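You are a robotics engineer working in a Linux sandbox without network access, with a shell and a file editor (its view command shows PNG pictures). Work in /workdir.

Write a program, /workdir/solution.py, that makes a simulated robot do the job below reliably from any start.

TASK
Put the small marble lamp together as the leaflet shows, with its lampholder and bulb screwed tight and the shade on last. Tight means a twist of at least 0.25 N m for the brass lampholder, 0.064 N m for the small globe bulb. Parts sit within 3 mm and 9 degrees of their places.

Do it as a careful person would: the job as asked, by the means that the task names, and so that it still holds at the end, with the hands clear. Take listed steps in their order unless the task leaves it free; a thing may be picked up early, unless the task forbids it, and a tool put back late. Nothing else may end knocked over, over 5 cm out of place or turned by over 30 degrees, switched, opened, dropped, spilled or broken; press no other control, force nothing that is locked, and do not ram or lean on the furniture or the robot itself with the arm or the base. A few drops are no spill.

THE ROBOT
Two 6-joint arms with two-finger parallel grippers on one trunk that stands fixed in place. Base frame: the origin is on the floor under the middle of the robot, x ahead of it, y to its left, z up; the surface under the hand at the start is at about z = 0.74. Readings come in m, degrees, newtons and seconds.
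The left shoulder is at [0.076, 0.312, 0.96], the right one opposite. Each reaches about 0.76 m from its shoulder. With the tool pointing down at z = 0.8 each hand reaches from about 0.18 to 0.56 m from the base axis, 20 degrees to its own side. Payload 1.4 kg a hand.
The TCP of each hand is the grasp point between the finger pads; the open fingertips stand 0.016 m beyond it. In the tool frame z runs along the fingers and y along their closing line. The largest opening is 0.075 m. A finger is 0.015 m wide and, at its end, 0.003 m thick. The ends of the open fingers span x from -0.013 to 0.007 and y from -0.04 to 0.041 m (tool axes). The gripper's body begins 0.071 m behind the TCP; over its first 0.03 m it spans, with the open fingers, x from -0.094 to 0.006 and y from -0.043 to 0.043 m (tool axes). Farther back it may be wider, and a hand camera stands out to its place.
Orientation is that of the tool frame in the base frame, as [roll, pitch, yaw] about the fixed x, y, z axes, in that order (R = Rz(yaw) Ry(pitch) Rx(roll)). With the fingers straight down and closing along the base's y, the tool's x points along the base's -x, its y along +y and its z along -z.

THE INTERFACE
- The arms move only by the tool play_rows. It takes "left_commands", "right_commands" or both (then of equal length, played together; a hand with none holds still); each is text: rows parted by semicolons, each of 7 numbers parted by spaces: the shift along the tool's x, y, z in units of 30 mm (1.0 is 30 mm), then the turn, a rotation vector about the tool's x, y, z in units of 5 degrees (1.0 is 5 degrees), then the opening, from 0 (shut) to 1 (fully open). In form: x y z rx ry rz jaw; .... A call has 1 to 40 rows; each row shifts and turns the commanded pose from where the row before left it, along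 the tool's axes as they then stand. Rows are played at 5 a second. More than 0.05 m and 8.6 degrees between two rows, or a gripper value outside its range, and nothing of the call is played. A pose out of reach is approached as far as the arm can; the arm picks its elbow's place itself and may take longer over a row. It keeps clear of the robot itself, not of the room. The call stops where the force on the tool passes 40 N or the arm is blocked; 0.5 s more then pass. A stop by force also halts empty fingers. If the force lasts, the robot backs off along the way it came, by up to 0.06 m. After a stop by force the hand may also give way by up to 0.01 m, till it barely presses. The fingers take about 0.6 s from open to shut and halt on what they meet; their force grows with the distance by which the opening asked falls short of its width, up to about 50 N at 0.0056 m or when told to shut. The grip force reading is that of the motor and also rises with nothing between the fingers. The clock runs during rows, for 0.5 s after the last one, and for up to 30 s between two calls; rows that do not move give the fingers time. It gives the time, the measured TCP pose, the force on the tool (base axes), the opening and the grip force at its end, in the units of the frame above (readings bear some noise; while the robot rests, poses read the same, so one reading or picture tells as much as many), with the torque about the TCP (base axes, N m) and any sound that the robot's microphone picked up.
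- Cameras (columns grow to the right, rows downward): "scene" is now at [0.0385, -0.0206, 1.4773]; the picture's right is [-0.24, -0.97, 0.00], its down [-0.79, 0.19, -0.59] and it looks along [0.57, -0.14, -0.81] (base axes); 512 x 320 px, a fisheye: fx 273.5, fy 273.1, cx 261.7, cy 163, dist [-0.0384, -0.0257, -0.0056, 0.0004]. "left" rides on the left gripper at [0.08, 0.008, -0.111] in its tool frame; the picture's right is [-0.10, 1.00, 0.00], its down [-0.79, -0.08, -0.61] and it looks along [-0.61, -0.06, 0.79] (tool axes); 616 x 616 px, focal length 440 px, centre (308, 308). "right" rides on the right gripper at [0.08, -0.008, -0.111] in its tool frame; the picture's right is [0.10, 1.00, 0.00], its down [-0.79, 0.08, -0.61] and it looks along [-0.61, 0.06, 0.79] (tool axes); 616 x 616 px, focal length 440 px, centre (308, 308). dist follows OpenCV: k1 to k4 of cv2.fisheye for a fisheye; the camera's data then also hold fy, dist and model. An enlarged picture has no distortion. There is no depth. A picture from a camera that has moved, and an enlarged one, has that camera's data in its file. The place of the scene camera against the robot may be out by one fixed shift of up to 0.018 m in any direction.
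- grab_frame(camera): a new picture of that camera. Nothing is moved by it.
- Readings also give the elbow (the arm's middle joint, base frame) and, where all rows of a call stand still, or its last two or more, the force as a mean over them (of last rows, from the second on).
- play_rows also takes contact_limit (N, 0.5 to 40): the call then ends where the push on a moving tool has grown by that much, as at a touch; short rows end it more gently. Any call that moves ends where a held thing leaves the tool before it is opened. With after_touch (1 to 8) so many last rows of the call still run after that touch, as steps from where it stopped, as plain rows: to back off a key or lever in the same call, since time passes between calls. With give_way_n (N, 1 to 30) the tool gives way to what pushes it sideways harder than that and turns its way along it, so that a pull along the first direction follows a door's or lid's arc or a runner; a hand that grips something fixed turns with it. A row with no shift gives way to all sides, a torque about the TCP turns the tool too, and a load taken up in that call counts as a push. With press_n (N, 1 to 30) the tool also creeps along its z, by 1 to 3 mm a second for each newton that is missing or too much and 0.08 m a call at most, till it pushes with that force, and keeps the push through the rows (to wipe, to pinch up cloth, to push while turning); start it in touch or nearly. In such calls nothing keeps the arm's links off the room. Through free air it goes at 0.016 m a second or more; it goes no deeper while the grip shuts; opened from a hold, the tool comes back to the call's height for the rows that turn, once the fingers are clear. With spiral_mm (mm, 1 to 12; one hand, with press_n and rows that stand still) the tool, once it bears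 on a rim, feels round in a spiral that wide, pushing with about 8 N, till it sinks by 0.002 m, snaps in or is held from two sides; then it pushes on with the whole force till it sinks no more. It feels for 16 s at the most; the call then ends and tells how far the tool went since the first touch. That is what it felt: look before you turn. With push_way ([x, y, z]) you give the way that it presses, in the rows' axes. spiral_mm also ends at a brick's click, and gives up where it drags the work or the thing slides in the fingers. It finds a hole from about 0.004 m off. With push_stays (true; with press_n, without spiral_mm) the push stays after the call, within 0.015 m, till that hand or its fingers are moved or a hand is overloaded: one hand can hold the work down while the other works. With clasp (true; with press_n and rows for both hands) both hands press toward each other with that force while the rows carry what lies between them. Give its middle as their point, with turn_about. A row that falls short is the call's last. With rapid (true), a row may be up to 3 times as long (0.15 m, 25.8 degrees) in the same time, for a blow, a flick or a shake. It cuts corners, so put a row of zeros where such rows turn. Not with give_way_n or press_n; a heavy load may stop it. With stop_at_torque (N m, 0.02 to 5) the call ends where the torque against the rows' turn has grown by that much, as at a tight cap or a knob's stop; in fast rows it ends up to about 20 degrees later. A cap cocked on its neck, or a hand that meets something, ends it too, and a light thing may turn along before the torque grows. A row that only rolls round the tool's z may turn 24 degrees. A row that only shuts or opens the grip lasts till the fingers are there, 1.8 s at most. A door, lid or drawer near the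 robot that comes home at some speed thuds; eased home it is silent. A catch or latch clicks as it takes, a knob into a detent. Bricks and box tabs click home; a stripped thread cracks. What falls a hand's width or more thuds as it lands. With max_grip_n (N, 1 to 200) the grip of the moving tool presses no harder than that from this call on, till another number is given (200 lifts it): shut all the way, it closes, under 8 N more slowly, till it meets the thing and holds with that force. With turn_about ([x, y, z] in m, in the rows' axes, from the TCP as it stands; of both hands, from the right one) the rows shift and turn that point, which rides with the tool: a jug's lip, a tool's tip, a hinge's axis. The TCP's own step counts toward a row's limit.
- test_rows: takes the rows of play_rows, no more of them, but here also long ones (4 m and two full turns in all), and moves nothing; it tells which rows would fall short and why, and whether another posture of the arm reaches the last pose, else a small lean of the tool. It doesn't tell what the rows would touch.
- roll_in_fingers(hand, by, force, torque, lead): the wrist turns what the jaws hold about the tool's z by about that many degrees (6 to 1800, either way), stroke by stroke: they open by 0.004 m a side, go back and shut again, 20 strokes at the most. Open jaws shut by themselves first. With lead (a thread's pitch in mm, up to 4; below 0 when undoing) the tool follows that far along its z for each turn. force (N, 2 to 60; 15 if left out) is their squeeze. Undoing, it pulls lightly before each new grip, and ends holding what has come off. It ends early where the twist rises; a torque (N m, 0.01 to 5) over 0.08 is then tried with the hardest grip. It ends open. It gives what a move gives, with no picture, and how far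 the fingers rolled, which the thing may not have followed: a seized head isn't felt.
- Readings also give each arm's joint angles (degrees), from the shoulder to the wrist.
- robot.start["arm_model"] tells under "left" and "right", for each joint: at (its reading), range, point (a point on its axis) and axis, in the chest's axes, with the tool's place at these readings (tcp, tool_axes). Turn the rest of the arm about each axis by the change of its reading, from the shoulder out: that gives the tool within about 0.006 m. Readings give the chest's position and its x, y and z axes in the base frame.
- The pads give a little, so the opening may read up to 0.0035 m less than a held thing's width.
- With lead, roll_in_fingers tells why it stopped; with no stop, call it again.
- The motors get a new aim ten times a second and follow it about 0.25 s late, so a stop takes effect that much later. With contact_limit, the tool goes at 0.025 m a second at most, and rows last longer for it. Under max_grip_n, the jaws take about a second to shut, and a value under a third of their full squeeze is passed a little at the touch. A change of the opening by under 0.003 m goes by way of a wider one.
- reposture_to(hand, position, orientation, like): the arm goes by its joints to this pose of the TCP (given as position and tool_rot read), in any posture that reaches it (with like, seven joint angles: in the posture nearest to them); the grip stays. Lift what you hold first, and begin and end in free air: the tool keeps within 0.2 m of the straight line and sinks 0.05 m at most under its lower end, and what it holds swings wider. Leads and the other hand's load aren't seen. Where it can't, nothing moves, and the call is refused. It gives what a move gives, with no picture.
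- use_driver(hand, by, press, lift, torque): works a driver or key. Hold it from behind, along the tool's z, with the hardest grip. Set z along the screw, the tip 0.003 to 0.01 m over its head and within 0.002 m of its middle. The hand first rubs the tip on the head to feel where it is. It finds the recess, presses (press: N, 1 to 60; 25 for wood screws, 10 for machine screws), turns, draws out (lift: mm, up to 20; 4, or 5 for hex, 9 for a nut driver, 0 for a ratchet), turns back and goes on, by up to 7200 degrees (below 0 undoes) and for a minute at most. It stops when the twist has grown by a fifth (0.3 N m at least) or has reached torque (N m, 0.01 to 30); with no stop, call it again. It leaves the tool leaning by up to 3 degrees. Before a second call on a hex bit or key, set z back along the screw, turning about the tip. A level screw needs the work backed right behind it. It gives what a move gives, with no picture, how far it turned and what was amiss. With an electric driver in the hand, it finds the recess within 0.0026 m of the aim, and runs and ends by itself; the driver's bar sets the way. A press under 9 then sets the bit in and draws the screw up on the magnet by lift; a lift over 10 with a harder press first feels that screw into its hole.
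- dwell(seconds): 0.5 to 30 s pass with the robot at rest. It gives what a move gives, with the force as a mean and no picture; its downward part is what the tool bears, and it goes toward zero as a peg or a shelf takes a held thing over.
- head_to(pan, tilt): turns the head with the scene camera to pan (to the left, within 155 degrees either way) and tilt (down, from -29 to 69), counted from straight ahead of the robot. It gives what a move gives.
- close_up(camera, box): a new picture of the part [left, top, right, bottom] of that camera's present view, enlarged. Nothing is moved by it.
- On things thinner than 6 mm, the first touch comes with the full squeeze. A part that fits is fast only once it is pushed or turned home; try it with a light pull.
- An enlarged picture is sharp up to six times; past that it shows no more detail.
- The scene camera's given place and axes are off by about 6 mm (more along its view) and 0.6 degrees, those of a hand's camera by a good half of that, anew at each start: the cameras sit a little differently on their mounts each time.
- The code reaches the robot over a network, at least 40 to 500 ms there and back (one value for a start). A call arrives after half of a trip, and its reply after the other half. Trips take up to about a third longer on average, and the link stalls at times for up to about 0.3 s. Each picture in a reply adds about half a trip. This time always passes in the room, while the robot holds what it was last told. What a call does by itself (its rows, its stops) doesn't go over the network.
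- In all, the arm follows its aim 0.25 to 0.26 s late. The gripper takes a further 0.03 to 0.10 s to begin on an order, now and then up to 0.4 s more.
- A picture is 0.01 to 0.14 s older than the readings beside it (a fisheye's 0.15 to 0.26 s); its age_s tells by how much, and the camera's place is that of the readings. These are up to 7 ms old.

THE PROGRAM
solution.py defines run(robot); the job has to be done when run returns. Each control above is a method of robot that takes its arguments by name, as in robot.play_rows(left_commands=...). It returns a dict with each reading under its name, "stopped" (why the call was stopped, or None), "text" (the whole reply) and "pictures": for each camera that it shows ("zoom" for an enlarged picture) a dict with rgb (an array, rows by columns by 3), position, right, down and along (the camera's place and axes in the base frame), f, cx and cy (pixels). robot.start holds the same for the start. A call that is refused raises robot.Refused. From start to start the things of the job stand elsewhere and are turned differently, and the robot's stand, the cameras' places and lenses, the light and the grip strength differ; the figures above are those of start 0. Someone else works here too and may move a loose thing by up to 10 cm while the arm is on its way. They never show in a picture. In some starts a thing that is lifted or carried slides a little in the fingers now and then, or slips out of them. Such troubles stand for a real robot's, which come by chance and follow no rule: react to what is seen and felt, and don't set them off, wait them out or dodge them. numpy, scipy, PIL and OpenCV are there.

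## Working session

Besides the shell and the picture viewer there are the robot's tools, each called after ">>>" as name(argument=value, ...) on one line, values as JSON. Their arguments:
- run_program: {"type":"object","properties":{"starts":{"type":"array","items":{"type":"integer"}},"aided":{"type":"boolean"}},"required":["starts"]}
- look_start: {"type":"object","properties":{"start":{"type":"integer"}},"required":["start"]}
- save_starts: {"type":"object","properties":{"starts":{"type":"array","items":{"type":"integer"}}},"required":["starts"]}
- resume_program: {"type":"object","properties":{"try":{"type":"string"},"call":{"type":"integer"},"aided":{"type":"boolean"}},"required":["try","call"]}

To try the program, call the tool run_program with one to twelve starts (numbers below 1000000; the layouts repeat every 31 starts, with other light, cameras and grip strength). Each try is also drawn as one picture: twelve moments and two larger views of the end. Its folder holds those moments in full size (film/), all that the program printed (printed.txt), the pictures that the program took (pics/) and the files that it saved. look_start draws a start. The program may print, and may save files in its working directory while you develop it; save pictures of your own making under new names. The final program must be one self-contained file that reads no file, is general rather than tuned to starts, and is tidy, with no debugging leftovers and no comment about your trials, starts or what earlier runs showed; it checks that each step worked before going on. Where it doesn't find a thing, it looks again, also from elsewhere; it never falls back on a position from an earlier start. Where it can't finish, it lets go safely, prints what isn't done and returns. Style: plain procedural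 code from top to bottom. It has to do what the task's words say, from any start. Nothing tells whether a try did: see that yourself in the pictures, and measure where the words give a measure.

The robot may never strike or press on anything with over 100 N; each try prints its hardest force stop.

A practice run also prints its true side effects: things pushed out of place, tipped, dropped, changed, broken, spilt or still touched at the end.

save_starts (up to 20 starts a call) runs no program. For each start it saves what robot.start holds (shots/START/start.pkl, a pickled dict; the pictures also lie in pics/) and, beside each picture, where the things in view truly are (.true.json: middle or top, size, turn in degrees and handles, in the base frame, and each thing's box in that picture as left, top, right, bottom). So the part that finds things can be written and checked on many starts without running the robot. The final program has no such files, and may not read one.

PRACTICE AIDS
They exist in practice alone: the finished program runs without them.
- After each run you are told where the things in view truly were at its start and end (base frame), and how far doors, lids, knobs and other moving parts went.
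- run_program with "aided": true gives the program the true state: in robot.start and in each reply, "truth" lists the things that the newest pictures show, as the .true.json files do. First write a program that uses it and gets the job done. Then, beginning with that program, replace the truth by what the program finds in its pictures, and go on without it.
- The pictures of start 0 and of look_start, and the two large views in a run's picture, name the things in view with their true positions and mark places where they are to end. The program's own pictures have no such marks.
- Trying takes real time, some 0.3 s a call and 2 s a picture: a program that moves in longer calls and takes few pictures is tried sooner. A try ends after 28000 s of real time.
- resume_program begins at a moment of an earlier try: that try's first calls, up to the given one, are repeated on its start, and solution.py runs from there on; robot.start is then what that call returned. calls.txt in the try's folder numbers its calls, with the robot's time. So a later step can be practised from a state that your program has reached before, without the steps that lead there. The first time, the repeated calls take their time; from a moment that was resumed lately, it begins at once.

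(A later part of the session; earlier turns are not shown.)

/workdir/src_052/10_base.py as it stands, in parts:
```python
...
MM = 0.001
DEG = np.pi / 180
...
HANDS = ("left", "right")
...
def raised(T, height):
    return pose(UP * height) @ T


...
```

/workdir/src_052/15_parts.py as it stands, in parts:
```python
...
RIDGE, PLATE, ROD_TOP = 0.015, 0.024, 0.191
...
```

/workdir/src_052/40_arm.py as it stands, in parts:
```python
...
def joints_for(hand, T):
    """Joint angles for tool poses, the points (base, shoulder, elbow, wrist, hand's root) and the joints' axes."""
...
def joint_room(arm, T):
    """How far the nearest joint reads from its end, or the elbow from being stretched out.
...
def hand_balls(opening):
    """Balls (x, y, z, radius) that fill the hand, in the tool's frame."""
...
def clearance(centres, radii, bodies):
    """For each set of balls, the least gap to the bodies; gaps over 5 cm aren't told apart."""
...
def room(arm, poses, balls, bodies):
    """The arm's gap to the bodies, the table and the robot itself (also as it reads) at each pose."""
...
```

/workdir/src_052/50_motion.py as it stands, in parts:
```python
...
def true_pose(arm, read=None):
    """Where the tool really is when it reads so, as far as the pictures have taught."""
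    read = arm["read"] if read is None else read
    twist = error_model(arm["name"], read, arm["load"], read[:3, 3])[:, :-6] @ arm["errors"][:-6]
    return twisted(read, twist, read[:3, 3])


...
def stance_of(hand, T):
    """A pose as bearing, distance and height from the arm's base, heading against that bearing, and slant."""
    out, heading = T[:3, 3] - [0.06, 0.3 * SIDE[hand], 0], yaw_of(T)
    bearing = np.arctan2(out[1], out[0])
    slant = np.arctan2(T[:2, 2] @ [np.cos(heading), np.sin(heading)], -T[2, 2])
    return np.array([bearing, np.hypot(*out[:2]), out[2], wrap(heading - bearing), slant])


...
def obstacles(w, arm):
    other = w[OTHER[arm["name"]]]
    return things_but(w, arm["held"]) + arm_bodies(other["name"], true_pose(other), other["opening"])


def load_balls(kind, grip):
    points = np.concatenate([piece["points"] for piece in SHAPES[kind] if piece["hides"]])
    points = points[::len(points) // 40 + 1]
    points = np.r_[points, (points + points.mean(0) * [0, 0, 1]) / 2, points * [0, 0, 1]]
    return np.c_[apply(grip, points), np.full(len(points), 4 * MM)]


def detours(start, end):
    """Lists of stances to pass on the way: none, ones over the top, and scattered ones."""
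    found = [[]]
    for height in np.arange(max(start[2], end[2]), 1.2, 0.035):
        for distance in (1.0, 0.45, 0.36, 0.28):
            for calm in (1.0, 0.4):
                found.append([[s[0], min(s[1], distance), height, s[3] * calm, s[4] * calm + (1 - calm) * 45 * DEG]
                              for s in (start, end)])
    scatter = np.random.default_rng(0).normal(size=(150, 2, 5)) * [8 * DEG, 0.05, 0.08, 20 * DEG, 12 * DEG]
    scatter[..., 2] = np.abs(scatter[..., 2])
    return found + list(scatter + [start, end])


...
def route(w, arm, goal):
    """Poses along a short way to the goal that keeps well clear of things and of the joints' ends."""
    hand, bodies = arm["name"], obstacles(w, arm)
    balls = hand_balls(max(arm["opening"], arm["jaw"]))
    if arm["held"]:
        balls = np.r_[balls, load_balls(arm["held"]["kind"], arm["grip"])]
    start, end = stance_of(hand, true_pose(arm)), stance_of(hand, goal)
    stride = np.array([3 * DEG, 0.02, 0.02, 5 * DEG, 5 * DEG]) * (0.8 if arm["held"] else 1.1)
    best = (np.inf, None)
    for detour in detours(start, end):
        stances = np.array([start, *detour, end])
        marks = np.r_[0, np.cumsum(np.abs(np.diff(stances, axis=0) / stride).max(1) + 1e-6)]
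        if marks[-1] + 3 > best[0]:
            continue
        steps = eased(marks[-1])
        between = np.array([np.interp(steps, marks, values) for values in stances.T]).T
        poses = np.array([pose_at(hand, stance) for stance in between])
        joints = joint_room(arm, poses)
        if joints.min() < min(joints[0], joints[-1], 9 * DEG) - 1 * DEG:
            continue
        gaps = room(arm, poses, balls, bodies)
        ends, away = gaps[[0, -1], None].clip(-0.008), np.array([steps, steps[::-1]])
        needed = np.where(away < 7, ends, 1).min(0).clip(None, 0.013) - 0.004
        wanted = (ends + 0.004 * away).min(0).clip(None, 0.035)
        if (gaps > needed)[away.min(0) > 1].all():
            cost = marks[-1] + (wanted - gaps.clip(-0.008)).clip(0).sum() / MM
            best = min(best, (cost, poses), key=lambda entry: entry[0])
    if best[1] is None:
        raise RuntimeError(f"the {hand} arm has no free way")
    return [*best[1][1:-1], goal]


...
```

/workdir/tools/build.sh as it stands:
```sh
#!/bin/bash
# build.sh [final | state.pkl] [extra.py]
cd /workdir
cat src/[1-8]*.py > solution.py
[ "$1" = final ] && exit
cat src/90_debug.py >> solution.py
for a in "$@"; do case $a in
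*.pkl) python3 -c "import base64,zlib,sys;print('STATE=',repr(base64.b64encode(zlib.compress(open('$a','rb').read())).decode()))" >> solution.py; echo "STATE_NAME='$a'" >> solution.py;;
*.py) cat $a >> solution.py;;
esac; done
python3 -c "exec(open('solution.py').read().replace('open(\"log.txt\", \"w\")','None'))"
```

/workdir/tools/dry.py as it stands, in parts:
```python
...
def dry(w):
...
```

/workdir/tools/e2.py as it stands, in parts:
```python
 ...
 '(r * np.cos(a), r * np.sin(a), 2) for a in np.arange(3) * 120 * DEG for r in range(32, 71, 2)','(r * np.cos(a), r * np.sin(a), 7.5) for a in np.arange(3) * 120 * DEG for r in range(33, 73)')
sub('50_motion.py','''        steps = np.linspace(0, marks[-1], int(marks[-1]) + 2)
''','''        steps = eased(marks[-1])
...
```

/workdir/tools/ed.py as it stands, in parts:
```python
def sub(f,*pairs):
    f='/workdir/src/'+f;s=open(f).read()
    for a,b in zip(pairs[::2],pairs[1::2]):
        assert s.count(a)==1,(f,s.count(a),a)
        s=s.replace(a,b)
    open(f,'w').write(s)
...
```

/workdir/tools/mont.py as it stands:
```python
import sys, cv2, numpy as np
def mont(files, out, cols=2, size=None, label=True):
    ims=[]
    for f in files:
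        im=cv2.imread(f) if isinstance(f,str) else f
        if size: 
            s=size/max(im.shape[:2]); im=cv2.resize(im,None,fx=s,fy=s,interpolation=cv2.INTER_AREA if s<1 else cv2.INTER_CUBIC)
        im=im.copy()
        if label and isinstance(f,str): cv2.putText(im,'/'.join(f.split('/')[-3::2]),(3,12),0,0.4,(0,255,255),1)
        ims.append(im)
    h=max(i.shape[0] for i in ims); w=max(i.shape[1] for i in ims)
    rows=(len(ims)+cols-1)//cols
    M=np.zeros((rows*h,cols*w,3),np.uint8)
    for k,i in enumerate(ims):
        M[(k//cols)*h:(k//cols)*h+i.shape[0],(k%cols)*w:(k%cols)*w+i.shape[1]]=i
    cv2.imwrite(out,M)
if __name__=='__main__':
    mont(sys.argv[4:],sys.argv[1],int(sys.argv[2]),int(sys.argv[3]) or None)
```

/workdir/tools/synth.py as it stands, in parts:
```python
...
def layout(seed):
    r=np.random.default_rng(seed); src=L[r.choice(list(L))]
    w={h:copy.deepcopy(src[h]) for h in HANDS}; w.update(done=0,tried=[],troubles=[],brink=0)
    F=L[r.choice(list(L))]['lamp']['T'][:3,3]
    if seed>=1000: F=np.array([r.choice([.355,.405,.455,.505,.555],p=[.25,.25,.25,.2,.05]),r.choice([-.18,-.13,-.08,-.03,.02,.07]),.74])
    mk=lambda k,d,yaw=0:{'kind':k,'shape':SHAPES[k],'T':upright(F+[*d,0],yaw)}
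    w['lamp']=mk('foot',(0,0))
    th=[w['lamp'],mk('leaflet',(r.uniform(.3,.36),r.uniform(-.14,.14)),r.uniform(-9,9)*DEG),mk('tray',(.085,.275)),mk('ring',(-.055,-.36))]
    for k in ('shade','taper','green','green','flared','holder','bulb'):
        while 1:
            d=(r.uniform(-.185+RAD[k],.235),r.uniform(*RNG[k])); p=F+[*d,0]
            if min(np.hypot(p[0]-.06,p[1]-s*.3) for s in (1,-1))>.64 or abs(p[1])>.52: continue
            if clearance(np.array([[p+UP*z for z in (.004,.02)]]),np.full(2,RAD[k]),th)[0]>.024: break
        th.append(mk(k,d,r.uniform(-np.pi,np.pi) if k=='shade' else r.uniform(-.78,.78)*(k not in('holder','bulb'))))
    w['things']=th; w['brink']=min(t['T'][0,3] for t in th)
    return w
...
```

```bash
cd /workdir; cat src/80_job.py; cat src/90_debug.py
```

```text
# ---------------------------------------------------------------- handling the parts

def holds(arm):
    return abs(arm["opening"] / MM + 1.5 - arm["hold"]["width"]) < 5 and arm["opening"] > 0.4 * MM


def check_hold(arm):
    if not holds(arm):
        raise RuntimeError(f"the {arm['hold']['kind']} isn't between the fingers as meant")


def check_look(w, arm, focus, **options):
    if look(w, arm, focus, **options) or screened(true_pose(arm), middle_of(focus), []) > 0.3:
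        return
    move(w, arm, [arm["aim"]])
    if not look(w, arm, focus, **options):
        raise RuntimeError(f"the {focus['kind']}{' or the held part' if arm['held'] else ''} isn't where it should be")


def close_on(w, arm, part):
    set_jaw(w, arm, 0, max_grip_n=PARTS[part["kind"]]["force"])
    check_hold(arm)
    arm["held"] = part


def reach_for(w, parts):
    """Bring a hand over the one of these parts that is easiest to take. Returns the arm, the part and the grasp."""
    choices = [(*best_grasp(w, part, T), part, T) for part in parts for T in like_poses(part)]
    cost, arm, hold, grasp, part, part["T"] = min(choices, key=lambda entry: entry[0])
    if np.isinf(cost):
        raise RuntimeError(f"no hand can take the {part['kind']}")
    w["tried"].append((arm["name"], part["T"] @ grasp))
    park(w, w[OTHER[arm["name"]]])
    arm["hold"], arm["jaw"] = hold, open_width(hold) - 0.015 * abs((part["T"] @ grasp)[2, 1])
    travel(w, arm, raised(part["T"] @ grasp, hold["hover"] * MM))
    return arm, part, grasp


def take(w):
    """Grip the next part, and lift it unless it is on the rod or in its thread already. Returns the arm."""
    kind = ORDER[w["done"]]
    if not things_of(w, kind):
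        search(w, kind)
    parts = [part for part in things_of(w, kind) if on_lamp(w, part)] or things_of(w, kind)
    if not parts:
        raise RuntimeError(f"the {kind} isn't in sight")
    arm, part, grasp = reach_for(w, parts)
    for _ in range(3):
        if w["done"] not in w["troubles"] or on_lamp(w, part) or not lies_askew(w, arm, part):
            break
        arm, part, grasp = reach_for(w, parts)
    check_look(w, arm, part)
    settle(w, arm, raised(part["T"] @ grasp, arm["hold"]["hover"] * MM - 0.015), 2 * MM)
    if lower(w, arm, raised(part["T"] @ grasp, 3 * MM), 0.012, force=6) > 4 * MM:
        raise RuntimeError(f"the hand can't get down to the {kind}")
    check_look(w, arm, part)
    settle(w, arm, part["T"] @ grasp)
    if rests(arm):
        bear_down(w, arm, 1.5)
    close_on(w, arm, part)
    arm["grip"], arm["load"], arm["aim"] = inv(true_pose(arm)) @ part["T"], PARTS[kind]["weight"], arm["read"]
    if kind == "shade" or not on_lamp(w, part):
        lift(w, arm, 0.085 if on_lamp(w, part) else 0.04)
        check_hold(arm)
    return arm


def put_down(w, arm):
    part, spot = arm["held"], best_spot(w, arm)
    travel(w, arm, raised(spot @ inv(arm["grip"]), 0.03))
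    look(w, arm, part, from_head=True)
    settle(w, arm, raised(spot @ inv(arm["grip"]), 0.015), 2 * MM)
    lower(w, arm, raised(spot @ inv(arm["grip"]), -0.01), 0.004, guided=True, force=3.5)
    bear_down(w, arm, 0.3)
    let_go(w, arm, open_width(arm["hold"]))
    part["T"] = twisted(spot, twist_between(spot, part["T"], spot[:3, 3]) * [1, 1, 0, 0, 0, 1], spot[:3, 3])
    lift(w, arm, arm["hold"]["hover"] * MM)


def tool_for(w, arm, yaw, height):
    """Where the tool must be for the held part to stand on the lamp's axis."""
    return w["lamp"]["T"] @ upright(UP * height, yaw) @ inv(arm["grip"])


def line_up(w, arm, yaw):
    """Hold the part over the lamp, looking and correcting till a new look changes nothing."""
    entry = ENTRY[w["done"]]
    travel(w, arm, tool_for(w, arm, yaw, entry + 0.022))
    for count in range(4):
        check_hold(arm)
        before = arm["held"]["T"]
        check_look(w, arm, w["lamp"], from_head=True)
        if arm["held"]["kind"] == "shade":
            see_spokes(w, arm["held"])
        change = twist_between(before, arm["held"]["T"], before[:3, 3])
        settle(w, arm, tool_for(w, arm, yaw, entry + 0.007), 1.3 * MM)
        if count and np.linalg.norm(change[:3]) < 1.5 * MM and abs(change[5]) < 2 * DEG:
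            return


def rub_round(w, arm, yaw, radius, guided):
    """Press the held part lightly on what it has caught on, and take it once round the lamp's axis with a wiggle."""
    part, about = arm["held"], arm["held"]["T"][:3, 3]
    way = twist_between(arm["read"], reading_for(arm, tool_for(w, arm, yaw, height_of(part))), about)
    middle = twisted(arm["read"], way * (0.5 if guided else 1), about)
    arm["load"] = PARTS[part["kind"]]["weight"] - (2.2 if guided else 1.3)
    move(w, arm, [twisted(middle, radius * np.array([np.cos(a), np.sin(a), 0, 0, 0, 12 * np.sin(2 * a)]), about)
                  for a in np.arange(13) * np.pi / 6] + [middle])
    arm["load"] = PARTS[part["kind"]]["weight"]


def hop(w, arm, yaw, grip, count):
    """Lift the held part off what it has caught on, and bring it over the next spot of a widening spiral."""
    height, angle = height_of(arm["held"]), count * 137.5 * DEG
    arm["aim"], arm["grip"] = arm["read"], grip @ pose(rot(UP * angle) @ [1.5 * MM * np.sqrt(count + 2), 0, 0])
    lift(w, arm, 5 * MM)
    settle(w, arm, tool_for(w, arm, yaw, height + 5 * MM), 1.3 * MM)


def slide_on(w, arm, yaw):
    """Lower the held part onto the lamp, as far as it goes without turning."""
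    step, kind = w["done"], arm["held"]["kind"]
    rest = SEAT[step] + (THREADS[kind]["length"] if kind in THREADS else drop_of(step, inv(arm["grip"])))
    on_rod, stages = ENTRY[step] == ROD_TOP, [(ENTRY[step] - 0.008, 0.004, False)]
    if kind not in THREADS:
        stages += [(ENTRY[step] - 0.03, 0.007, on_rod), (rest + 0.006, 0.016 if on_rod else 0.008, on_rod)]
    for height, stride, guided in stages:
        grip, count = arm["grip"], 0
        while lower(w, arm, tool_for(w, arm, yaw, height), stride, guided) > 4 * MM:
            if count == (3 if kind == "bulb" else 12):
                raise RuntimeError(f"the {kind} doesn't go down")
            if kind == "shade":
                hop(w, arm, yaw, grip, count)
            else:
                rub_round(w, arm, yaw, (2 + count % 4.5) * MM, guided)
            count += 1
    lower(w, arm, tool_for(w, arm, yaw, rest - 1 * MM), 0.004, guided=True)


def grip_anew(w, arm, yaw, first, height):
    """Open the fingers, swing them back round the part to the start of a stroke, and close them."""
    part = arm["held"]
    let_go(w, arm, open_width(arm["hold"]) - 0.004)
    move(w, arm, [reading_for(arm, tool_for(w, arm, turn, height)) for turn in [*np.linspace(yaw, first, 13), first]])
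    for _ in range(3):
        settle(w, arm, tool_for(w, arm, first, height), 2.5 * MM)
        set_jaw(w, arm, 0, max_grip_n=PARTS[part["kind"]]["force"])
        if holds(arm):
            break
        let_go(w, arm, open_width(arm["hold"]) - 0.004)
        arm["grip"] = arm["grip"] @ pose(-UP * 2.5 * MM)
        lift(w, arm, 2.5 * MM)
    check_hold(arm)
    arm["held"] = part


def screw_in(w, arm, yaw):
    """Turn the held part clockwise, notch by notch and stroke by stroke, till the twist says that it is tight."""
    part, seat = arm["held"], SEAT[w["done"]]
    check_look(w, arm, w["lamp"], from_head=True)
    if np.linalg.norm(part["T"][:2, 3] - w["lamp"]["T"][:2, 3]) > 5 * MM or lean_of(part["T"]) > 10 * DEG:
        rise_clear(w, arm)
        raise RuntimeError(f"the {part['kind']} has missed its thread")
    thread, height = THREADS[part["kind"]], min(height_of(part), seat + THREADS[part["kind"]]["length"])
    first, last = best_stroke(w, arm, yaw)
    twists = [0.05] * 5
    while min(*twists[-2:], np.mean(twists[-4:])) < min(np.median(twists), 0.2) + thread["tight"]:
        if height < seat - 1.5 * thread["pitch"]:
            raise RuntimeError(f"the {part['kind']} doesn't get tight")
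        if yaw < last + 2 * DEG:
            grip_anew(w, arm, yaw, first, max(height, seat))
            yaw = first
        angle = min(yaw - last, NOTCH if twists[-1] < np.median(twists) + 0.09 else 3 * DEG)
        yaw, height, arm["load"] = yaw - angle, height - thread["pitch"] * angle / (2 * np.pi), -1.0
        move(w, arm, [reading_for(arm, tool_for(w, arm, yaw, max(height, seat)))])
        twists.append(arm["twist"])
    print(f"The {part['kind']} is tight: {twists[-1]:.2f} N m, against {np.median(twists):.2f} N m running free.")


def leave(w, arm, yaw):
    """Let go of the part on the lamp, see where it sits, and take the hand away."""
    part = arm["held"]
    if part["kind"] not in THREADS:
        bear_down(w, arm, 0.5)
    let_go(w, arm, open_width(arm["hold"]))
    part["T"] = w["lamp"]["T"] @ upright(UP * SEAT[w["done"]], yaw)
    rise_clear(w, arm)
    check_look(w, arm, part, from_head=True)
    if part["kind"] == "shade":
        park(w, arm)
        see_spokes(w, part)


def rise_clear(w, arm):
    """Go straight up, till the hand and its load are above what stands near."""
    now = true_pose(arm)[:3, 3]
    near = [thing for thing in things_but(w, arm["held"]) if np.linalg.norm(thing["T"][:2, 3] - now[:2]) < 0.11]
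    top = max([levels_of(thing).max() for thing in near if thing["kind"] != "leaflet"] + [TABLE + 0.02])
    lowest = min(now[2] - 0.02, levels_of(arm["held"]).min() if arm["held"] else np.inf)
    if lowest < top + 0.01:
        lift(w, arm, top + 0.015 - lowest)


def seated_part(w):
    """The part of the present step, if it has been seen in its place on the lamp."""
    for part in things_of(w, ORDER[w["done"]]):
        off = inv(raised(w["lamp"]["T"], SEAT[w["done"]])) @ part["T"]
        turned_right = part["kind"] != "shade" or abs(wrap(yaw_of(off), 120 * DEG)) < 6.5 * DEG
        if on_lamp(w, part) and abs(off[2, 3]) < 4 * MM and lean_of(off) < 4 * DEG and turned_right:
            return part
    return None


def fit_part(w):
    """Bring the next part from wherever it is to its place on the lamp."""
    kind, arm = ORDER[w["done"]], next((w[hand] for hand in HANDS if w[hand]["held"]), None)
    if arm or kind in THREADS or not seated_part(w):
        arm = arm or take(w)
        for _ in range(3):
            if best_yaw(w, arm) is None and not on_lamp(w, arm["held"]):
                put_down(w, arm)
                arm = take(w)
        if on_lamp(w, arm["held"]):
            yaw = like_turn(kind, inv(w["lamp"]["T"]) @ arm["held"]["T"])
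        else:
            yaw = best_yaw(w, arm)
            if yaw is None:
                raise RuntimeError(f"no hand can bring the {kind} to the lamp")
            line_up(w, arm, yaw)
        slide_on(w, arm, yaw)
        if kind in THREADS:
            screw_in(w, arm, yaw)
        leave(w, arm, yaw)
    part = seated_part(w)
    if not part:
        raise RuntimeError(f"the {kind} doesn't sit right")
    w["things"] = things_but(w, part)
    w["lamp"]["shape"] = w["lamp"]["shape"] + lifted(part["shape"], SEAT[w["done"]])
    w["done"], w["tried"] = w["done"] + 1, []


# ---------------------------------------------------------------- the job

def back_off(w):
    """After a trouble: open the fingers unless they carry a part that is free to come along, and take the arms away."""
    for arm in (w[hand] for hand in HANDS):
        part = arm["held"]
        if part and (not holds(arm) or (on_lamp(w, part) and part["kind"] != "shade")):
            w["things"] = things_but(w, part)
            let_go(w, arm, open_width(arm["hold"]))
        elif not part and arm["jaw"] == 0:
            let_go(w, arm, arm["opening"] + 0.022)
        rise_clear(w, arm)
    for arm in (w[hand] for hand in HANDS):
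        arm["adrift"] |= bool(w["troubles"]) and not parked(arm)
        park(w, arm)


def new_world(robot):
    w = {"robot": robot, "things": [], "scene": np.eye(4), "lamp": {"shape": SHAPES["foot"]}, "done": 0, "tried": [],
         "troubles": []}
    for hand in HANDS:
        w[hand] = new_arm(hand, robot.start)
    robot.head_to(pan=0, tilt=60)
    return w


def empty_hands(w):
    for arm in (w[hand] for hand in HANDS if w[hand]["held"]):
        put_down(w, arm)
        park(w, arm)


def assemble(w):
    """Go on with the lamp from wherever things stand. A part that gives trouble again is sought and taken anew."""
    kind, troubles = ORDER[w["done"]], w["troubles"].count(w["done"])
    back_off(w)
    survey(w)
    for hand in HANDS[::-1]:
        if not w[hand]["calibrated"]:
            park(w, w[OTHER[hand]])
            calibrate(w, w[hand])
    if troubles in (3, 6, 9):
        empty_hands(w)
        w["things"] = things_but(w, *[part for part in things_of(w, kind) if not on_lamp(w, part)])
        search(w, kind)
    while w["done"] < len(ORDER):
        fit_part(w)


def attempt(w, work):
    try:
        work(w)
    except (RuntimeError, ValueError, w["robot"].Refused) as trouble:
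        print(f"After {w['done']} of {len(ORDER)} parts: {trouble}.")
        w["troubles"].append(w["done"])


def run(robot):
    w = new_world(robot)
    while w["done"] < len(ORDER) and w["troubles"].count(w["done"]) < 12:
        attempt(w, assemble)
    for work in (back_off, empty_hands, back_off):
        attempt(w, work)
    print("The lamp is put together." if w["done"] == len(ORDER) else f"Not fitted: {', '.join(ORDER[w['done']:])}.")


# ================================================================ practice only
import pickle, time, traceback, os, base64, zlib
np.set_printoptions(precision=4, suppress=True, linewidth=220)
DBG = {"n": 0, "calls": 0, "log": open("log.txt", "w"), "truth": {}, "w": None}
U6 = np.repeat([MM, DEG], 3)
KIND = {'tall marble taper': 'taper', 'brass band': 'band', 'green marble block': 'green', 'flared marble block': 'flared', 'small linen lampshade': 'shade', 'brass lampholder': 'holder', 'small globe bulb': 'bulb', 'marble lamp foot': 'foot'}
def log(*a):
    print(f"[{DBG['calls']}]", *a, file=DBG["log"], flush=True)
def fmt(T):
    return f"{(T[:3,3]/MM).round(1)} yaw {yaw_of(T)/DEG:.1f} lean {lean_of(T)/DEG:.1f}"
def dbg_draw(view, bodies, screens=[]):
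    im = np.ascontiguousarray(view['rgb'][..., ::-1]).astype(np.uint8)
    for b in bodies:
        p, _ = outline(view, b, bodies + screens, 5)
        for u, v in project(view, p): cv2.circle(im, (int(round(u * 16)), int(round(v * 16))), 12, (0, 0, 255), -1, cv2.LINE_AA, 4)
    return im
def dbg_save(name, ims):
    h = max(i.shape[0] for i in ims)
    cv2.imwrite(f"o{DBG['calls']:04d}_{name}.jpg", np.hstack([np.pad(i, ((0, h - i.shape[0]), (0, 0), (0, 0))) for i in ims]), [1, 88])
class Spy:
    def __init__(s, r): s.r = r; s.start = r.start; s.Refused = r.Refused
    def __getattr__(s, name):
        def f(**k):
            r = getattr(s.r, name)(**k); DBG["calls"] += 1; DBG["reply"] = r
            if r.get("truth") and r.get("pictures"): DBG["truth"] = r["truth"] + (DBG["truth"] if DBG.get("tcall") == DBG["calls"] - 1 else []); DBG["tcall"] = DBG["calls"]
            for t in r.get("truth") or [] if r.get("pictures") else []:
                old = DBG.setdefault("places", {}).setdefault(t["name"], [])
                if t["foot_top_z"][0] < 0.758 and not any(np.linalg.norm(np.array(t["centre"]) - c) < 0.004 for c in old):
                    if DBG["calls"] > 10 and old: log("   ** MOVED", t["name"], t["centre"], t["yaw"], t["tilt"])
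                    old.append(np.array(t["centre"]))
            if name not in ("grab_frame", "close_up", "test_rows"):
                DBG["move"] = r
                ex = ' | '.join(l for l in r['text'].split('\n') if not l.startswith(('left_', 'right_', 'time', 'chest', 'head', 'truth')) and 'joints allow' not in l)
                if ex or r["stopped"]: log("   !!", name, r["stopped"], ex[:400])
            return r
        return f
def hook(name):
    def deco(g):
        f = globals().get(name)
        if f: globals()[name] = lambda *a, **k: g(f, *a, **k)
    return deco
def truth_of(thing):
    ts = [t for t in DBG["truth"] if KIND.get(t["name"]) == thing["kind"]]
    if not ts: return ""
    t = min(ts, key=lambda t: np.linalg.norm(t["centre"] - middle_of(thing)))
    return f" TRUE {t['centre']} yaw {t['yaw']} tilt {t['tilt']} z {t['foot_top_z']} diff {((middle_of(thing) - t['centre']) / MM).round(1)}"
@hook("play")
def _(f, w, arm, commands, **k):
    out = f(w, arm, commands, **k); r = DBG["move"]; h = arm["name"]
    if arm["held"]: DBG.setdefault("twists", []).append(arm["twist"])
    log(f"     {h[0]} t{r['time']:.0f} n{len(commands)} true {(true_pose(arm)[:3,3]/MM).round(1)} yaw {yaw_of(true_pose(arm))/DEG:.1f} lag {(twist_between(arm['aim'], arm['read'], arm['read'][:3,3])/U6).round(1)} F {felt(arm)[:3].round(1)} T {felt(arm)[3:].round(2)} Tz {r[h+'_torque'][2]} o {arm['opening']/MM:.1f} g {r[h+'_finger_force']}", k or "")
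    return out
@hook("survey")
def _(f, w, *a, **k):
    t = time.process_time(); out = f(w, *a, **k)
    dbg_save("survey", [dbg_draw(DBG["table view"], w["things"])])
    log(f"survey cpu {time.process_time()-t:.1f}", (twist_between(np.eye(4), w["scene"], camera_pose(w["lens"])[:3, 3]) / U6).round(1))
    for th in w["things"]: log("  ", th["kind"], fmt(th["T"]), f"{th.get('likeness', 0):.2f}", truth_of(th))
    return out
@hook("route")
def _(f, w, arm, goal):
    t = time.process_time()
    try: return f(w, arm, goal)
    except RuntimeError: checkpoint(dict(w, goal=goal), "noway_" + arm["name"]); raise
    finally: DBG["route cpu"] = DBG.get("route cpu", 0) + time.process_time() - t
@hook("table_view")
def _(f, *a, **k):
    DBG["table view"] = f(*a, **k); return DBG["table view"]
@hook("adjust")
def _(f, views, bodies, screens, *a, **k):
    out = f(views, bodies, screens, *a, **k); DBG["fit"] = views, bodies, screens; return out
@hook("see_fingers")
def _(f, arm, picture):
    out = f(arm, picture); (v,), b, _s = DBG["fit"]
    dbg_save("fingers", [dbg_draw(v, b)]); log("fingers", [round(support(v, x, [])[0], 2) for x in b], (arm["errors"][MOUNT] / U6).round(1))
    return out
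@hook("look")
def _(f, w, arm, focus, *a, **k):
    T0 = true_pose(arm); g0 = arm.get("grip"); F0 = focus["T"]; t = time.process_time(); ok = f(w, arm, focus, *a, **k); t = time.process_time() - t
    views, copies, screens = DBG["fit"]
    dbg_save("look", [dbg_draw(v, copies, screens) for v in views])
    kinds = (focus["kind"], arm["held"] and arm["held"]["kind"])
    log("look", arm["name"], focus["kind"], ok, f"cpu {t:.1f}", [(c["kind"], *[f"{s:.2f}/{n}" for s, n in (support(v, c, copies + screens) for v in views)]) for c in copies if c["kind"] in kinds],
        "tool", (twist_between(T0, true_pose(arm), T0[:3, 3]) / U6).round(1), "focus", (twist_between(F0, focus["T"], F0[:3, 3]) / U6).round(1)[[0, 1, 2, 5]], truth_of(focus))
    if arm["held"]: log("    held", fmt(arm["held"]["T"]), "in hand", (twist_between(g0, arm["grip"], np.zeros(3)) / U6).round(1), "to lamp", (apply(inv(w["lamp"]["T"]), arm["held"]["T"][:3, 3]) / MM).round(1), truth_of(arm["held"]))
    return ok
@hook("see_spokes")
def _(f, w, shade):
    y = yaw_of(shade["T"]); f(w, shade); log("spokes", f"{y/DEG:.1f} -> {yaw_of(shade['T'])/DEG:.1f}", truth_of(shade))
@hook("fit_part")
def _(f, w):
    checkpoint(w, w["done"]); log("==== step", w["done"], ORDER[w["done"]])
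    return f(w)
@hook("assemble")
def _(f, w):
    try:
        if DBG.pop("resumed", 0):
            while w["done"] < len(ORDER): fit_part(w)
        else: f(w)
    except RuntimeError as e:
        log("TROUBLE", e, [fr.name for fr in traceback.extract_tb(e.__traceback__) if fr.name not in ("_", "<lambda>")]); checkpoint(w, "trouble"); raise
@hook("screw_in")
def _(f, w, arm, yaw):
    DBG["twists"] = []
    try: return f(w, arm, yaw)
    finally: log("screwed", len(DBG["twists"]), "median", np.median(DBG["twists"] or [0]), "last", DBG["twists"][-8:])
@hook("new_world")
def _(f, robot):
    if "STATE" in globals():
        w, DBG["calls"] = pickle.loads(zlib.decompress(base64.b64decode(STATE))); w["robot"] = robot; DBG["resumed"] = "trouble" not in STATE_NAME
        w.setdefault("troubles", []); w.setdefault("brink", w["lamp"]["T"][0, 3] - 0.14)
        for h in HANDS: w[h]["hold"] = {**holds_for(ORDER[w["done"]], np.eye(4))[0], **(w[h].get("hold") or {})}; w[h].setdefault("calibrated", True); w[h].setdefault("adrift", False); w[h].setdefault("misread", np.zeros(6))
    else: w = f(robot)
    DBG["w"] = w
    return w
def checkpoint(w, name):
    pickle.dump(({k: v for k, v in w.items() if k not in ("robot", "last look")}, DBG["calls"]), open(f"state_{DBG['calls']}_{name}.pkl", "wb"))
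@hook("run")
def _(f, robot):
    t = time.time()
    try: f(Spy(robot))
    except Exception:
        log(traceback.format_exc()); print(traceback.format_exc()[-900:])
    log(f"real {time.time() - t:.0f} cpu {time.process_time():.0f} routes {DBG.get('route cpu', 0):.0f}")
@hook("lies_askew")
def _(f, w, arm, part):
    out = f(w, arm, part); log("askew", out, fmt(part["T"]), truth_of(part)); return out
```

```bash
cd /workdir/tools; python3 - <<'E'
s=open('synth.py').read()
s=s.replace("    w['things']=th;","    for y in (-.07,0,.07):\n        b=mk('band',(.085,.275+y)); b['T']=raised(b['T'],RIDGE); th.append(b)\n    w['things']=th;")
open('synth.py','w').write(s)
E
cat off.py; ls /tmp/layouts.pkl; export OMP_NUM_THREADS=1; (timeout 500 python3 dry.py "range(1000,1030)" > /tmp/d1.txt 2>&1 &  timeout 500 python3 dry.py "range(1030,1060)" > /tmp/d2.txt 2>&1; wait); cat /tmp/d1.txt /tmp/d2.txt | cut -c1-220
```

```text
import json,glob,pickle,sys,os
import numpy as np, cv2
np.set_printoptions(precision=4,suppress=True,linewidth=200)
for _f in sorted(glob.glob('/workdir/src/[1-8]*.py')): exec(compile(open(_f).read(),_f,'exec'))
from mont import mont
def loadpic(path):
    path=path.replace('.png','')
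    P=json.load(open(path+'.json'));P['rgb']=cv2.imread(path+'.png')[...,::-1]
    return P
KIND={'tall marble taper':'taper','brass band':'band','green marble block':'green','flared marble block':'flared','small linen lampshade':'shade','brass lampholder':'holder','small globe bulb':'bulb','marble lamp foot':'foot'}
def truth_bodies(things):
    out={}
    for t in things:
        if t['name'] in KIND:
            k=KIND[t['name']]
            out[(k,tuple(t['centre']))]={'kind':k,'shape':SHAPES[k],'T':upright([*t['centre'][:2],t['foot_top_z'][0]],t['yaw']*DEG)}
    return list(out.values())
def draw(view,bodies,screens=[],scale=1,col=(0,0,255),im=None):
    if im is None:
        im=np.ascontiguousarray(view['rgb'][...,::-1]).astype(np.uint8)
        if scale!=1: im=cv2.resize(im,None,fx=scale,fy=scale,interpolation=cv2.INTER_CUBIC)
    for b in bodies:
        p,_=outline(view,b,bodies+screens,4)
        for u,v in (project(view,p)+.5)*scale-.5: cv2.circle(im,(int(round(u*16)),int(round(v*16))),12,col,-1,cv2.LINE_AA,4)
    return im
def survey_pics(run):
    """lists of (scene, 6 zooms, following zooms) for every survey of a run"""
    fs=sorted(glob.glob(f'/workdir/runs/{run}/pics/*.png'),key=lambda f:int(os.path.basename(f).split('_')[0]))
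    return [fs[i:i+9] for i,f in enumerate(fs) if f.endswith('scene.png') and len(fs)>i+6 and all(g.endswith('zoom.png') for g in fs[i+1:i+7])]
def state(run,name):
    return pickle.load(open(glob.glob(f'/workdir/runs/{run}/state_{name}*.pkl')[0],'rb'))[0]
U6=np.repeat([MM,DEG],3)
/tmp/layouts.pkl
1000 ok [0.46 0.02]
1001 ok [ 0.36 -0.03]
1002 ok [0.4  0.07]
1003 ok [ 0.4  -0.13] relay0
1004 ok [ 0.36 -0.13] relay4
1005 ok [ 0.5  -0.03]
1006 ok [0.46 0.02]
1007 ok [ 0.5  -0.03] relay5
1008 ok [ 0.5  -0.03]
1009 ok [ 0.4  -0.13]
1010 ok [ 0.46 -0.18]
1011 ok [ 0.46 -0.08]
1012 ok [ 0.5  -0.18] relay4 relay5
1013 ok [0.36 0.07] relay0 relay4 [7 the right arm has no free way ['fit_part', 'take', 'reach_for']] stroke7:30
1014 ok [0.46 0.07]
1015 ok [ 0.46 -0.08]
1016 ok [ 0.4  -0.18]
1017 ok [0.5  0.02]
1018 ok [0.4  0.07]
1019 ok [ 0.4  -0.08]
1020 ok [ 0.4  -0.08]
1021 ok [ 0.36 -0.03] relay6
1022 ok [ 0.5  -0.03]
1023 FAIL [ 0.5  -0.03] relay7 relay7 relay7 [7 no hand can bring the holder to the lamp []] relay7 relay7 relay7 [7 no hand can bring the holder to the lamp []] relay7 relay7 relay7 [7 no hand can bring the holder to th
1024 ok [ 0.4  -0.18]
1025 ok [ 0.46 -0.13]
1026 ok [ 0.46 -0.03]
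1027 ok [ 0.46 -0.08]
1028 ok [0.4  0.07]
1029 ok [0.5  0.07]
1030 ok [0.36 0.07] relay4
1031 ok [ 0.56 -0.13] relay1 relay3 relay5
1032 ok [ 0.36 -0.18] relay4
1033 ok [ 0.5  -0.03]
1034 ok [0.36 0.07] relay8
1035 ok [ 0.4  -0.13]
1036 ok [ 0.5  -0.13] relay3 relay5
1037 ok [ 0.4  -0.03]
1038 FAIL [ 0.36 -0.13] stroke7:30 [8 the right arm has no free way ['fit_part', 'take', 'reach_for']] [8 the right arm has no free way ['back_off', 'park']] [8 the right arm has no free way ['back_off', 'park']] [8 the 
1039 ok [0.4  0.07] relay7
1040 ok [ 0.5  -0.08] relay7
1041 ok [ 0.4  -0.13]
1042 ok [ 0.4  -0.18]
1043 ok [ 0.36 -0.08] relay4 [7 the right arm has no free way ['fit_part', 'line_up']] stroke7:30
1044 ok [0.5  0.07]
1045 ok [ 0.4  -0.08] relay4
1046 ok [ 0.5  -0.03]
1047 ok [ 0.4  -0.13] relay4
1048 ok [0.36 0.02] relay4 relay8
1049 ok [ 0.46 -0.13] skew4:30
1050 ok [ 0.4  -0.13]
1051 ok [ 0.36 -0.13] skew0:-15 relay4
1052 ok [0.4  0.07]
1053 ok [ 0.4  -0.08]
1054 ok [0.5  0.07] relay8
1055 ok [ 0.36 -0.03] relay4 stroke7:30
1056 ok [ 0.36 -0.08]
1057 ok [ 0.4  -0.18]
1058 ok [ 0.36 -0.18]
1059 ok [0.4  0.07]
```

```bash
cd /workdir/tools; export OMP_NUM_THREADS=1; cat > t55.py <<'E'
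import dry,synth,off
from off import *
L=synth.L
print(sorted((k,tuple(v['lamp']['T'][:2,3].round(3).tolist())) for k,v in L.items()))
for seed in (1023,1038,1013,1043):
    w=synth.layout(seed)
    print(seed,[(t['kind'],t['T'][:2,3].round(3).tolist()) for t in w['things'] if t['kind'] in('foot','holder','bulb','shade','ring','leaflet')])
    print({h:(w[h]['misread']/DEG).round(1) for h in HANDS})
E
python3 t55.py
```

```text
[(0, (0.453, -0.032)), (1, (0.403, 0.016)), (2, (0.354, 0.072)), (3, (0.404, -0.079)), (4, (0.355, -0.081)), (5, (0.405, -0.08)), (6, (0.405, -0.127)), (7, (0.455, 0.021)), (8, (0.453, -0.033)), (9, (0.454, -0.031)), (10, (0.403, -0.03)), (11, (0.403, -0.081)), (12, (0.404, -0.08)), (13, (0.454, -0.03)), (14, (0.355, -0.13)), (15, (0.353, -0.031)), (26, (0.355, 0.019)), (27, (0.454, -0.032)), (28, (0.504, -0.03)), (29, (0.454, -0.083)), (30, (0.456, -0.128))]
1023 [('foot', [0.505, -0.03]), ('leaflet', [0.85, 0.06]), ('ring', [0.45, -0.39]), ('shade', [0.504, -0.196]), ('holder', [0.509, -0.182]), ('bulb', [0.669, -0.292])]
{'left': array([ 1.5,  3.7, -3.6,  4.2, -2. ,  1.4]), 'right': array([ 0. ,  1. , -0.8, -0.2,  0.5,  0.6])}
1038 [('foot', [0.355, -0.13]), ('leaflet', [0.678, -0.114]), ('ring', [0.3, -0.49]), ('shade', [0.449, -0.456]), ('holder', [0.204, -0.308]), ('bulb', [0.242, -0.425])]
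{'left': array([ 0.1, -1.4,  1.4, -2.8, -1.9, -0.3]), 'right': array([-1.6,  5.6, -3.5,  2.7,  2.3, -0.7])}
1013 [('foot', [0.355, 0.07]), ('leaflet', [0.682, 0.129]), ('ring', [0.3, -0.29]), ('shade', [0.426, -0.193]), ('holder', [0.212, 0.163]), ('bulb', [0.347, -0.414])]
{'left': array([ 0.1,  1.7, -1.2,  0.8, -0.9,  2.1]), 'right': array([-0.9,  1. , -0.8,  0.8,  1.5,  1.4])}
1043 [('foot', [0.355, -0.08]), ('leaflet', [0.707, -0.18]), ('ring', [0.3, -0.44]), ('shade', [0.374, -0.28]), ('holder', [0.216, -0.34]), ('bulb', [0.221, -0.178])]
{'left': array([-0.3,  1.2, -0.8, -0.6,  0.4, -0.5]), 'right': array([-0. , -0.9,  0.7, -1.5,  1.6,  0.1])}
```

```bash
cd /workdir/tools; export OMP_NUM_THREADS=1; cat > t55.py <<'E'
import dry,synth,off
from off import *
G=off.__dict__
r0=G['route']
def rr(w,arm,goal):
    try: return r0(w,arm,goal)
    except RuntimeError:
        if not w.get('said'):
            w['said']=1
            h=arm['name']; S=[1/DEG,1,1,1/DEG,1/DEG]
            balls=hand_balls(max(arm['opening'],arm['jaw']))
            for T in (true_pose(arm),goal):
                print('  ',T[:3,3].round(3),(stance_of(h,T)*S).round(2),'J',(joints_for(h,T)[0]/DEG).round(0),'jr',round(joint_room(arm,T)/DEG,1),'room',room(arm,[T],balls,obstacles(w,arm)).round(4))
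            pickle.dump((w,h,goal),open(f'/tmp/noway{seed}.pkl','wb'))
        raise
dry.route=rr
for seed in (1038,1013,1043):
    print(seed)
    w=synth.layout(seed); dry.dry(w)
E
python3 t55.py
```

```text
1038
   [ 0.353 -0.129  0.99 ] [ 30.31   0.34   0.99 119.69 -10.01] J [  42.    7.   97.   73.  -10. -108.] jr 10.2 room [0.0184]
   [ 0.243 -0.421  0.839] [-33.57   0.22   0.84 -71.43  40.  ] J [-14.  -2. 144.  39. -40.  91.] jr 26.3 room [0.0319]
1013
   [0.355 0.066 0.965] [51.13  0.47  0.97 38.87 39.99] J [ 45.  24.  84.  42.  27. -38.] jr 38.9 room [0.032]
   [0.217 0.161 0.824] [71.18  0.49  0.82 93.82 35.  ] J [  64.   62.   47.   78.   34. -103.] jr 6.1 room [0.013]
1043
   [ 0.217 -0.341  0.825] [-14.49   0.16   0.82 -30.51  -5.  ] J [-22.   2. 142.  40.   2.  23.] jr 32.2 room [0.0272]
   [ 0.354 -0.079  0.998] [ 36.92   0.37   1.   113.08  -5.  ] J [  46.   17.   82.   80.   -5. -104.] jr 9.2 room [0.05]
```

```bash
cd /workdir/tools; export OMP_NUM_THREADS=1; python3 - <<'E'
from ed import *
sub('50_motion.py','''        if joints.min() < min(joints[0], joints[-1], 9 * DEG) - 1 * DEG:
            continue
''','''        cost = marks[-1] + 50 * max(min(joints[0], joints[-1], 9 * DEG) - DEG - joints.min(), 0) / DEG
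        if cost > best[0] or joints.min() < min(joints[0], joints[-1], 3 * DEG) - DEG:
            continue
''','''            cost = marks[-1] + (wanted - gaps.clip(-0.008)).clip(0).sum() / MM
''','''            cost += (wanted - gaps.clip(-0.008)).clip(0).sum() / MM
''')
s=open('synth.py').read()
s=s.replace("            if clearance(","            if any(t['kind']=='shade' and np.linalg.norm(t['T'][:3,3]-p)<.09 for t in th): continue\n            if clearance(")
open('synth.py','w').write(s)
E
python3 t55.py; (timeout 560 python3 dry.py "range(1060,1130)" > /tmp/d1.txt 2>&1 &  timeout 560 python3 dry.py "range(1130,1200)" > /tmp/d2.txt 2>&1; wait); cat /tmp/d1.txt /tmp/d2.txt | wc -l;  cat /tmp/d1.txt /tmp/d2.txt | grep -E "FAIL|tight|limit|\] .*\[|stroke" | cut -c1-220
```

```text
1038
1013
   [0.355 0.066 0.965] [51.13  0.47  0.97 38.87 39.99] J [ 45.  24.  84.  42.  27. -38.] jr 38.9 room [0.032]
   [0.217 0.161 0.824] [71.18  0.49  0.82 93.82 35.  ] J [  64.   62.   47.   78.   34. -103.] jr 6.1 room [0.013]
1043
Still running in the background as job /tmp/bash_jobs.1000/065450c06ad2 (pid 16358).
```

```bash
sleep 20; cat /tmp/d1.txt /tmp/d2.txt | wc -l;  cat /tmp/d1.txt /tmp/d2.txt | grep -E "FAIL|tight|limit|\] .*\[|stroke" | cut -c1-220
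```

```text
137
1136 FAIL [0.36 0.07] relay7 [9 the left arm has no free way ['fit_part', 'line_up']] [9 the left arm has no free way ['back_off', 'park']] [9 the left arm has no free way ['back_off', 'park']] [9 the left arm has no fre
1183 ok [0.36 0.02] tight7:3 relay7
1185 FAIL [ 0.36 -0.13] [8 the right arm has no free way ['fit_part', 'line_up']] stroke8:30 [9 the right arm has no free way ['fit_part', 'take', 'reach_for']] [9 the right arm has no free way ['back_off', 'park']] [9 t
```

```bash
cd /workdir/tools; export OMP_NUM_THREADS=1; sed -i 's/for seed in (1038,1013,1043)/for seed in (1136,1185)/; s/if not w.get(.said.):/if w.get("said",-1)!=w["done"]:/; s/w\[.said.\]=1/w["said"]=w["done"]/' t55.py; cat >> t55.py <<'E'
    w=synth.layout(seed);print(seed,[(t['kind'],t['T'][:2,3].round(3).tolist()) for t in w['things'] if t['kind'] in('foot','holder','bulb','shade','ring','leaflet')])
for k in ('holder','bulb','shade','green','taper','flared'):
    print(k,sorted(round(float(t['T'][0,3]),3) for v in synth.L.values() for t in v['things'] if t['kind']==k)[:6])
E
python3 t55.py
```

```text
1136
   [ 0.288 -0.075  0.864] [-58.66   0.44   0.86 -89.61  35.  ] J [-51.  44.  72.  69. -35.  99.] jr 17.7 room [0.0239]
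   [0.283 0.053 1.109] [-47.91   0.33   1.11 -27.09  35.  ] J [-42.  -1.  79.  72. -18.  28.] jr 15.5 room [0.05]
1136 [('foot', [0.355, 0.07]), ('leaflet', [0.7, 0.026]), ('ring', [0.3, -0.29]), ('shade', [0.325, -0.139]), ('holder', [0.204, -0.316]), ('bulb', [0.396, -0.302])]
1185
   [ 0.202 -0.278  0.829] [  9.     0.14   0.83 -39.   -10.  ] J [ -4.   1. 144.  44.   4.  26.] jr 32.7 room [0.0184]
   [ 0.355 -0.13   1.026] [ 29.94   0.34   1.03 120.06 -10.  ] J [  42.    8.   88.   81.   -9. -109.] jr 6.4 room [0.05]
   [ 0.355 -0.13   1.038] [ 29.94   0.34   1.04 120.06 -10.  ] J [  42.    8.   85.   84.   -9. -109.] jr 3.6 room [0.03]
   [ 0.618 -0.468  0.876] [-16.74   0.58   0.88 -37.36  45.  ] J [-11.  51.  63.  30. -29.  34.] jr 17.5 room [0.0226]
1185 [('foot', [0.355, -0.13]), ('leaflet', [0.691, -0.164]), ('ring', [0.3, -0.49]), ('shade', [0.558, -0.511]), ('holder', [0.258, -0.381]), ('bulb', [0.202, -0.278])]
holder [0.209, 0.21, 0.238, 0.253, 0.257, 0.263]
bulb [0.19, 0.23, 0.242, 0.255, 0.261, 0.281]
shade [0.29, 0.292, 0.344, 0.436, 0.461, 0.466]
green [0.241, 0.247, 0.252, 0.274, 0.274, 0.282]
taper [0.255, 0.262, 0.277, 0.31, 0.329, 0.345]
flared [0.219, 0.26, 0.271, 0.276, 0.28, 0.281]
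```

```bash
cd /workdir/tools; export OMP_NUM_THREADS=1; cat > t56.py <<'E'
from off import *
w,h,goal=pickle.load(open('/tmp/noway1136.pkl','rb'))
arm=w[h]; balls=hand_balls(max(arm['opening'],arm['jaw'])); balls=np.r_[balls,load_balls('shade',arm['grip'])]
T=true_pose(arm); print(arm['held']['T'][:3,3])
for z in np.arange(-0.04,0.27,0.02):
    P=raised(T,z); print(round(z,2),round(joint_room(arm,P)/DEG,1),(joints_for(h,P)[0]/DEG).round(),room(arm,[P],balls,obstacles(w,arm)).round(4),room(arm,[P],balls,[]).round(4))
print(arm['misread']/DEG)
E
python3 t56.py
```

```text
[ 0.3251 -0.1391  0.78  ]
-0.04 23.3 [-51.  46.  77.  62. -35.  99.] [0.0294] [0.05]
-0.02 21.5 [-51.  45.  75.  66. -35.  99.] [0.0266] [0.05]
0.0 17.7 [-51.  44.  72.  69. -35.  99.] [0.0239] [0.05]
0.02 13.7 [-51.  43.  69.  73. -35.  99.] [0.0211] [0.05]
0.04 9.6 [-51.  42.  65.  78. -35.  99.] [0.0207] [0.05]
0.06 5.1 [-51.  42.  61.  82. -35.  99.] [0.0377] [0.05]
0.08 0.3 [-51.  42.  56.  87. -35.  99.] [0.0463] [0.05]
0.1 -5.0 [-51.  43.  50.  92. -35.  99.] [0.05] [0.05]
0.12 -11.2 [-51.  45.  41.  98. -35.  99.] [0.05] [0.05]
0.14 -19.6 [-51.  50.  29. 107. -35.  99.] [0.05] [0.05]
0.16 -29.1 [-51.  55.  14. 116. -35.  99.] [0.05] [0.05]
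0.18 -30.8 [-51.  53.  14. 118. -35.  99.] [0.05] [0.05]
0.2 -32.5 [-51.  52.  14. 120. -35.  99.] [0.05] [0.05]
0.22 -34.1 [-51.  50.  14. 121. -35.  99.] [0.05] [0.05]
0.24 -35.6 [-51.  49.  14. 123. -35.  99.] [0.05] [0.05]
0.26 -37.1 [-51.  47.  14. 124. -35.  99.] [0.05] [0.05]
[ 1.5952  1.9219 -0.8611  0.8229 -0.9368 -4.168 ]
```

```bash
cd /workdir/tools; export OMP_NUM_THREADS=1; python3 - <<'E'
from ed import *
sub('50_motion.py','''    scatter = np.random.default_rng(0).normal(size=(150, 2, 5)) * [8 * DEG, 0.05, 0.08, 20 * DEG, 12 * DEG]
    scatter[..., 2] = np.abs(scatter[..., 2])
''','''    scatter = np.random.default_rng(0).normal(size=(3000, 2, 5)) * [8 * DEG, 0.05, 0.08, 20 * DEG, 12 * DEG]
    scatter[:150, :, 2] = np.abs(scatter[:150, :, 2])
    scatter[150:] *= 2
''','ones over the top, and scattered ones.','ones over the top, scattered ones and widely scattered ones.',
'''    for detour in detours(start, end):
        stances''','''    for count, detour in enumerate(detours(start, end)):
        if count > best[0] + 200:
            break
        stances''')
E
time python3 t55.py 2>&1 | head -20 | cut -c1-200; python3 dry.py "(1136,1185,1038,1013,1043)"
```

```text
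1136
1136 [('foot', [0.355, 0.07]), ('leaflet', [0.7, 0.026]), ('ring', [0.3, -0.29]), ('shade', [0.325, -0.139]), ('holder', [0.204, -0.316]), ('bulb', [0.396, -0.302])]
1185
1185 [('foot', [0.355, -0.13]), ('leaflet', [0.691, -0.164]), ('ring', [0.3, -0.49]), ('shade', [0.558, -0.511]), ('holder', [0.258, -0.381]), ('bulb', [0.202, -0.278])]
holder [0.209, 0.21, 0.238, 0.253, 0.257, 0.263]
bulb [0.19, 0.23, 0.242, 0.255, 0.261, 0.281]
shade [0.29, 0.292, 0.344, 0.436, 0.461, 0.466]
green [0.241, 0.247, 0.252, 0.274, 0.274, 0.282]
taper [0.255, 0.262, 0.277, 0.31, 0.329, 0.345]
flared [0.219, 0.26, 0.271, 0.276, 0.28, 0.281]
1136 ok [0.36 0.07] relay7
1185 ok [ 0.36 -0.13] stroke8:30
1038 ok [ 0.36 -0.13] stroke7:30
1013 ok [0.36 0.07] relay0 relay4 [7 the right arm has no free way ['fit_part', 'take', 'reach_for']] stroke7:30
1043 ok [ 0.36 -0.08] relay4 stroke7:30
real	0m39.072s
user	0m38.781s
sys	0m0.153s
```

```bash
cd /workdir; tools/build.sh; cp -r src src_053; cd tools; export OMP_NUM_THREADS=1; nohup python3 dry.py "range(1200,1400)" > /tmp/d3.txt 2>&1 &
```

```text
(no output)
```

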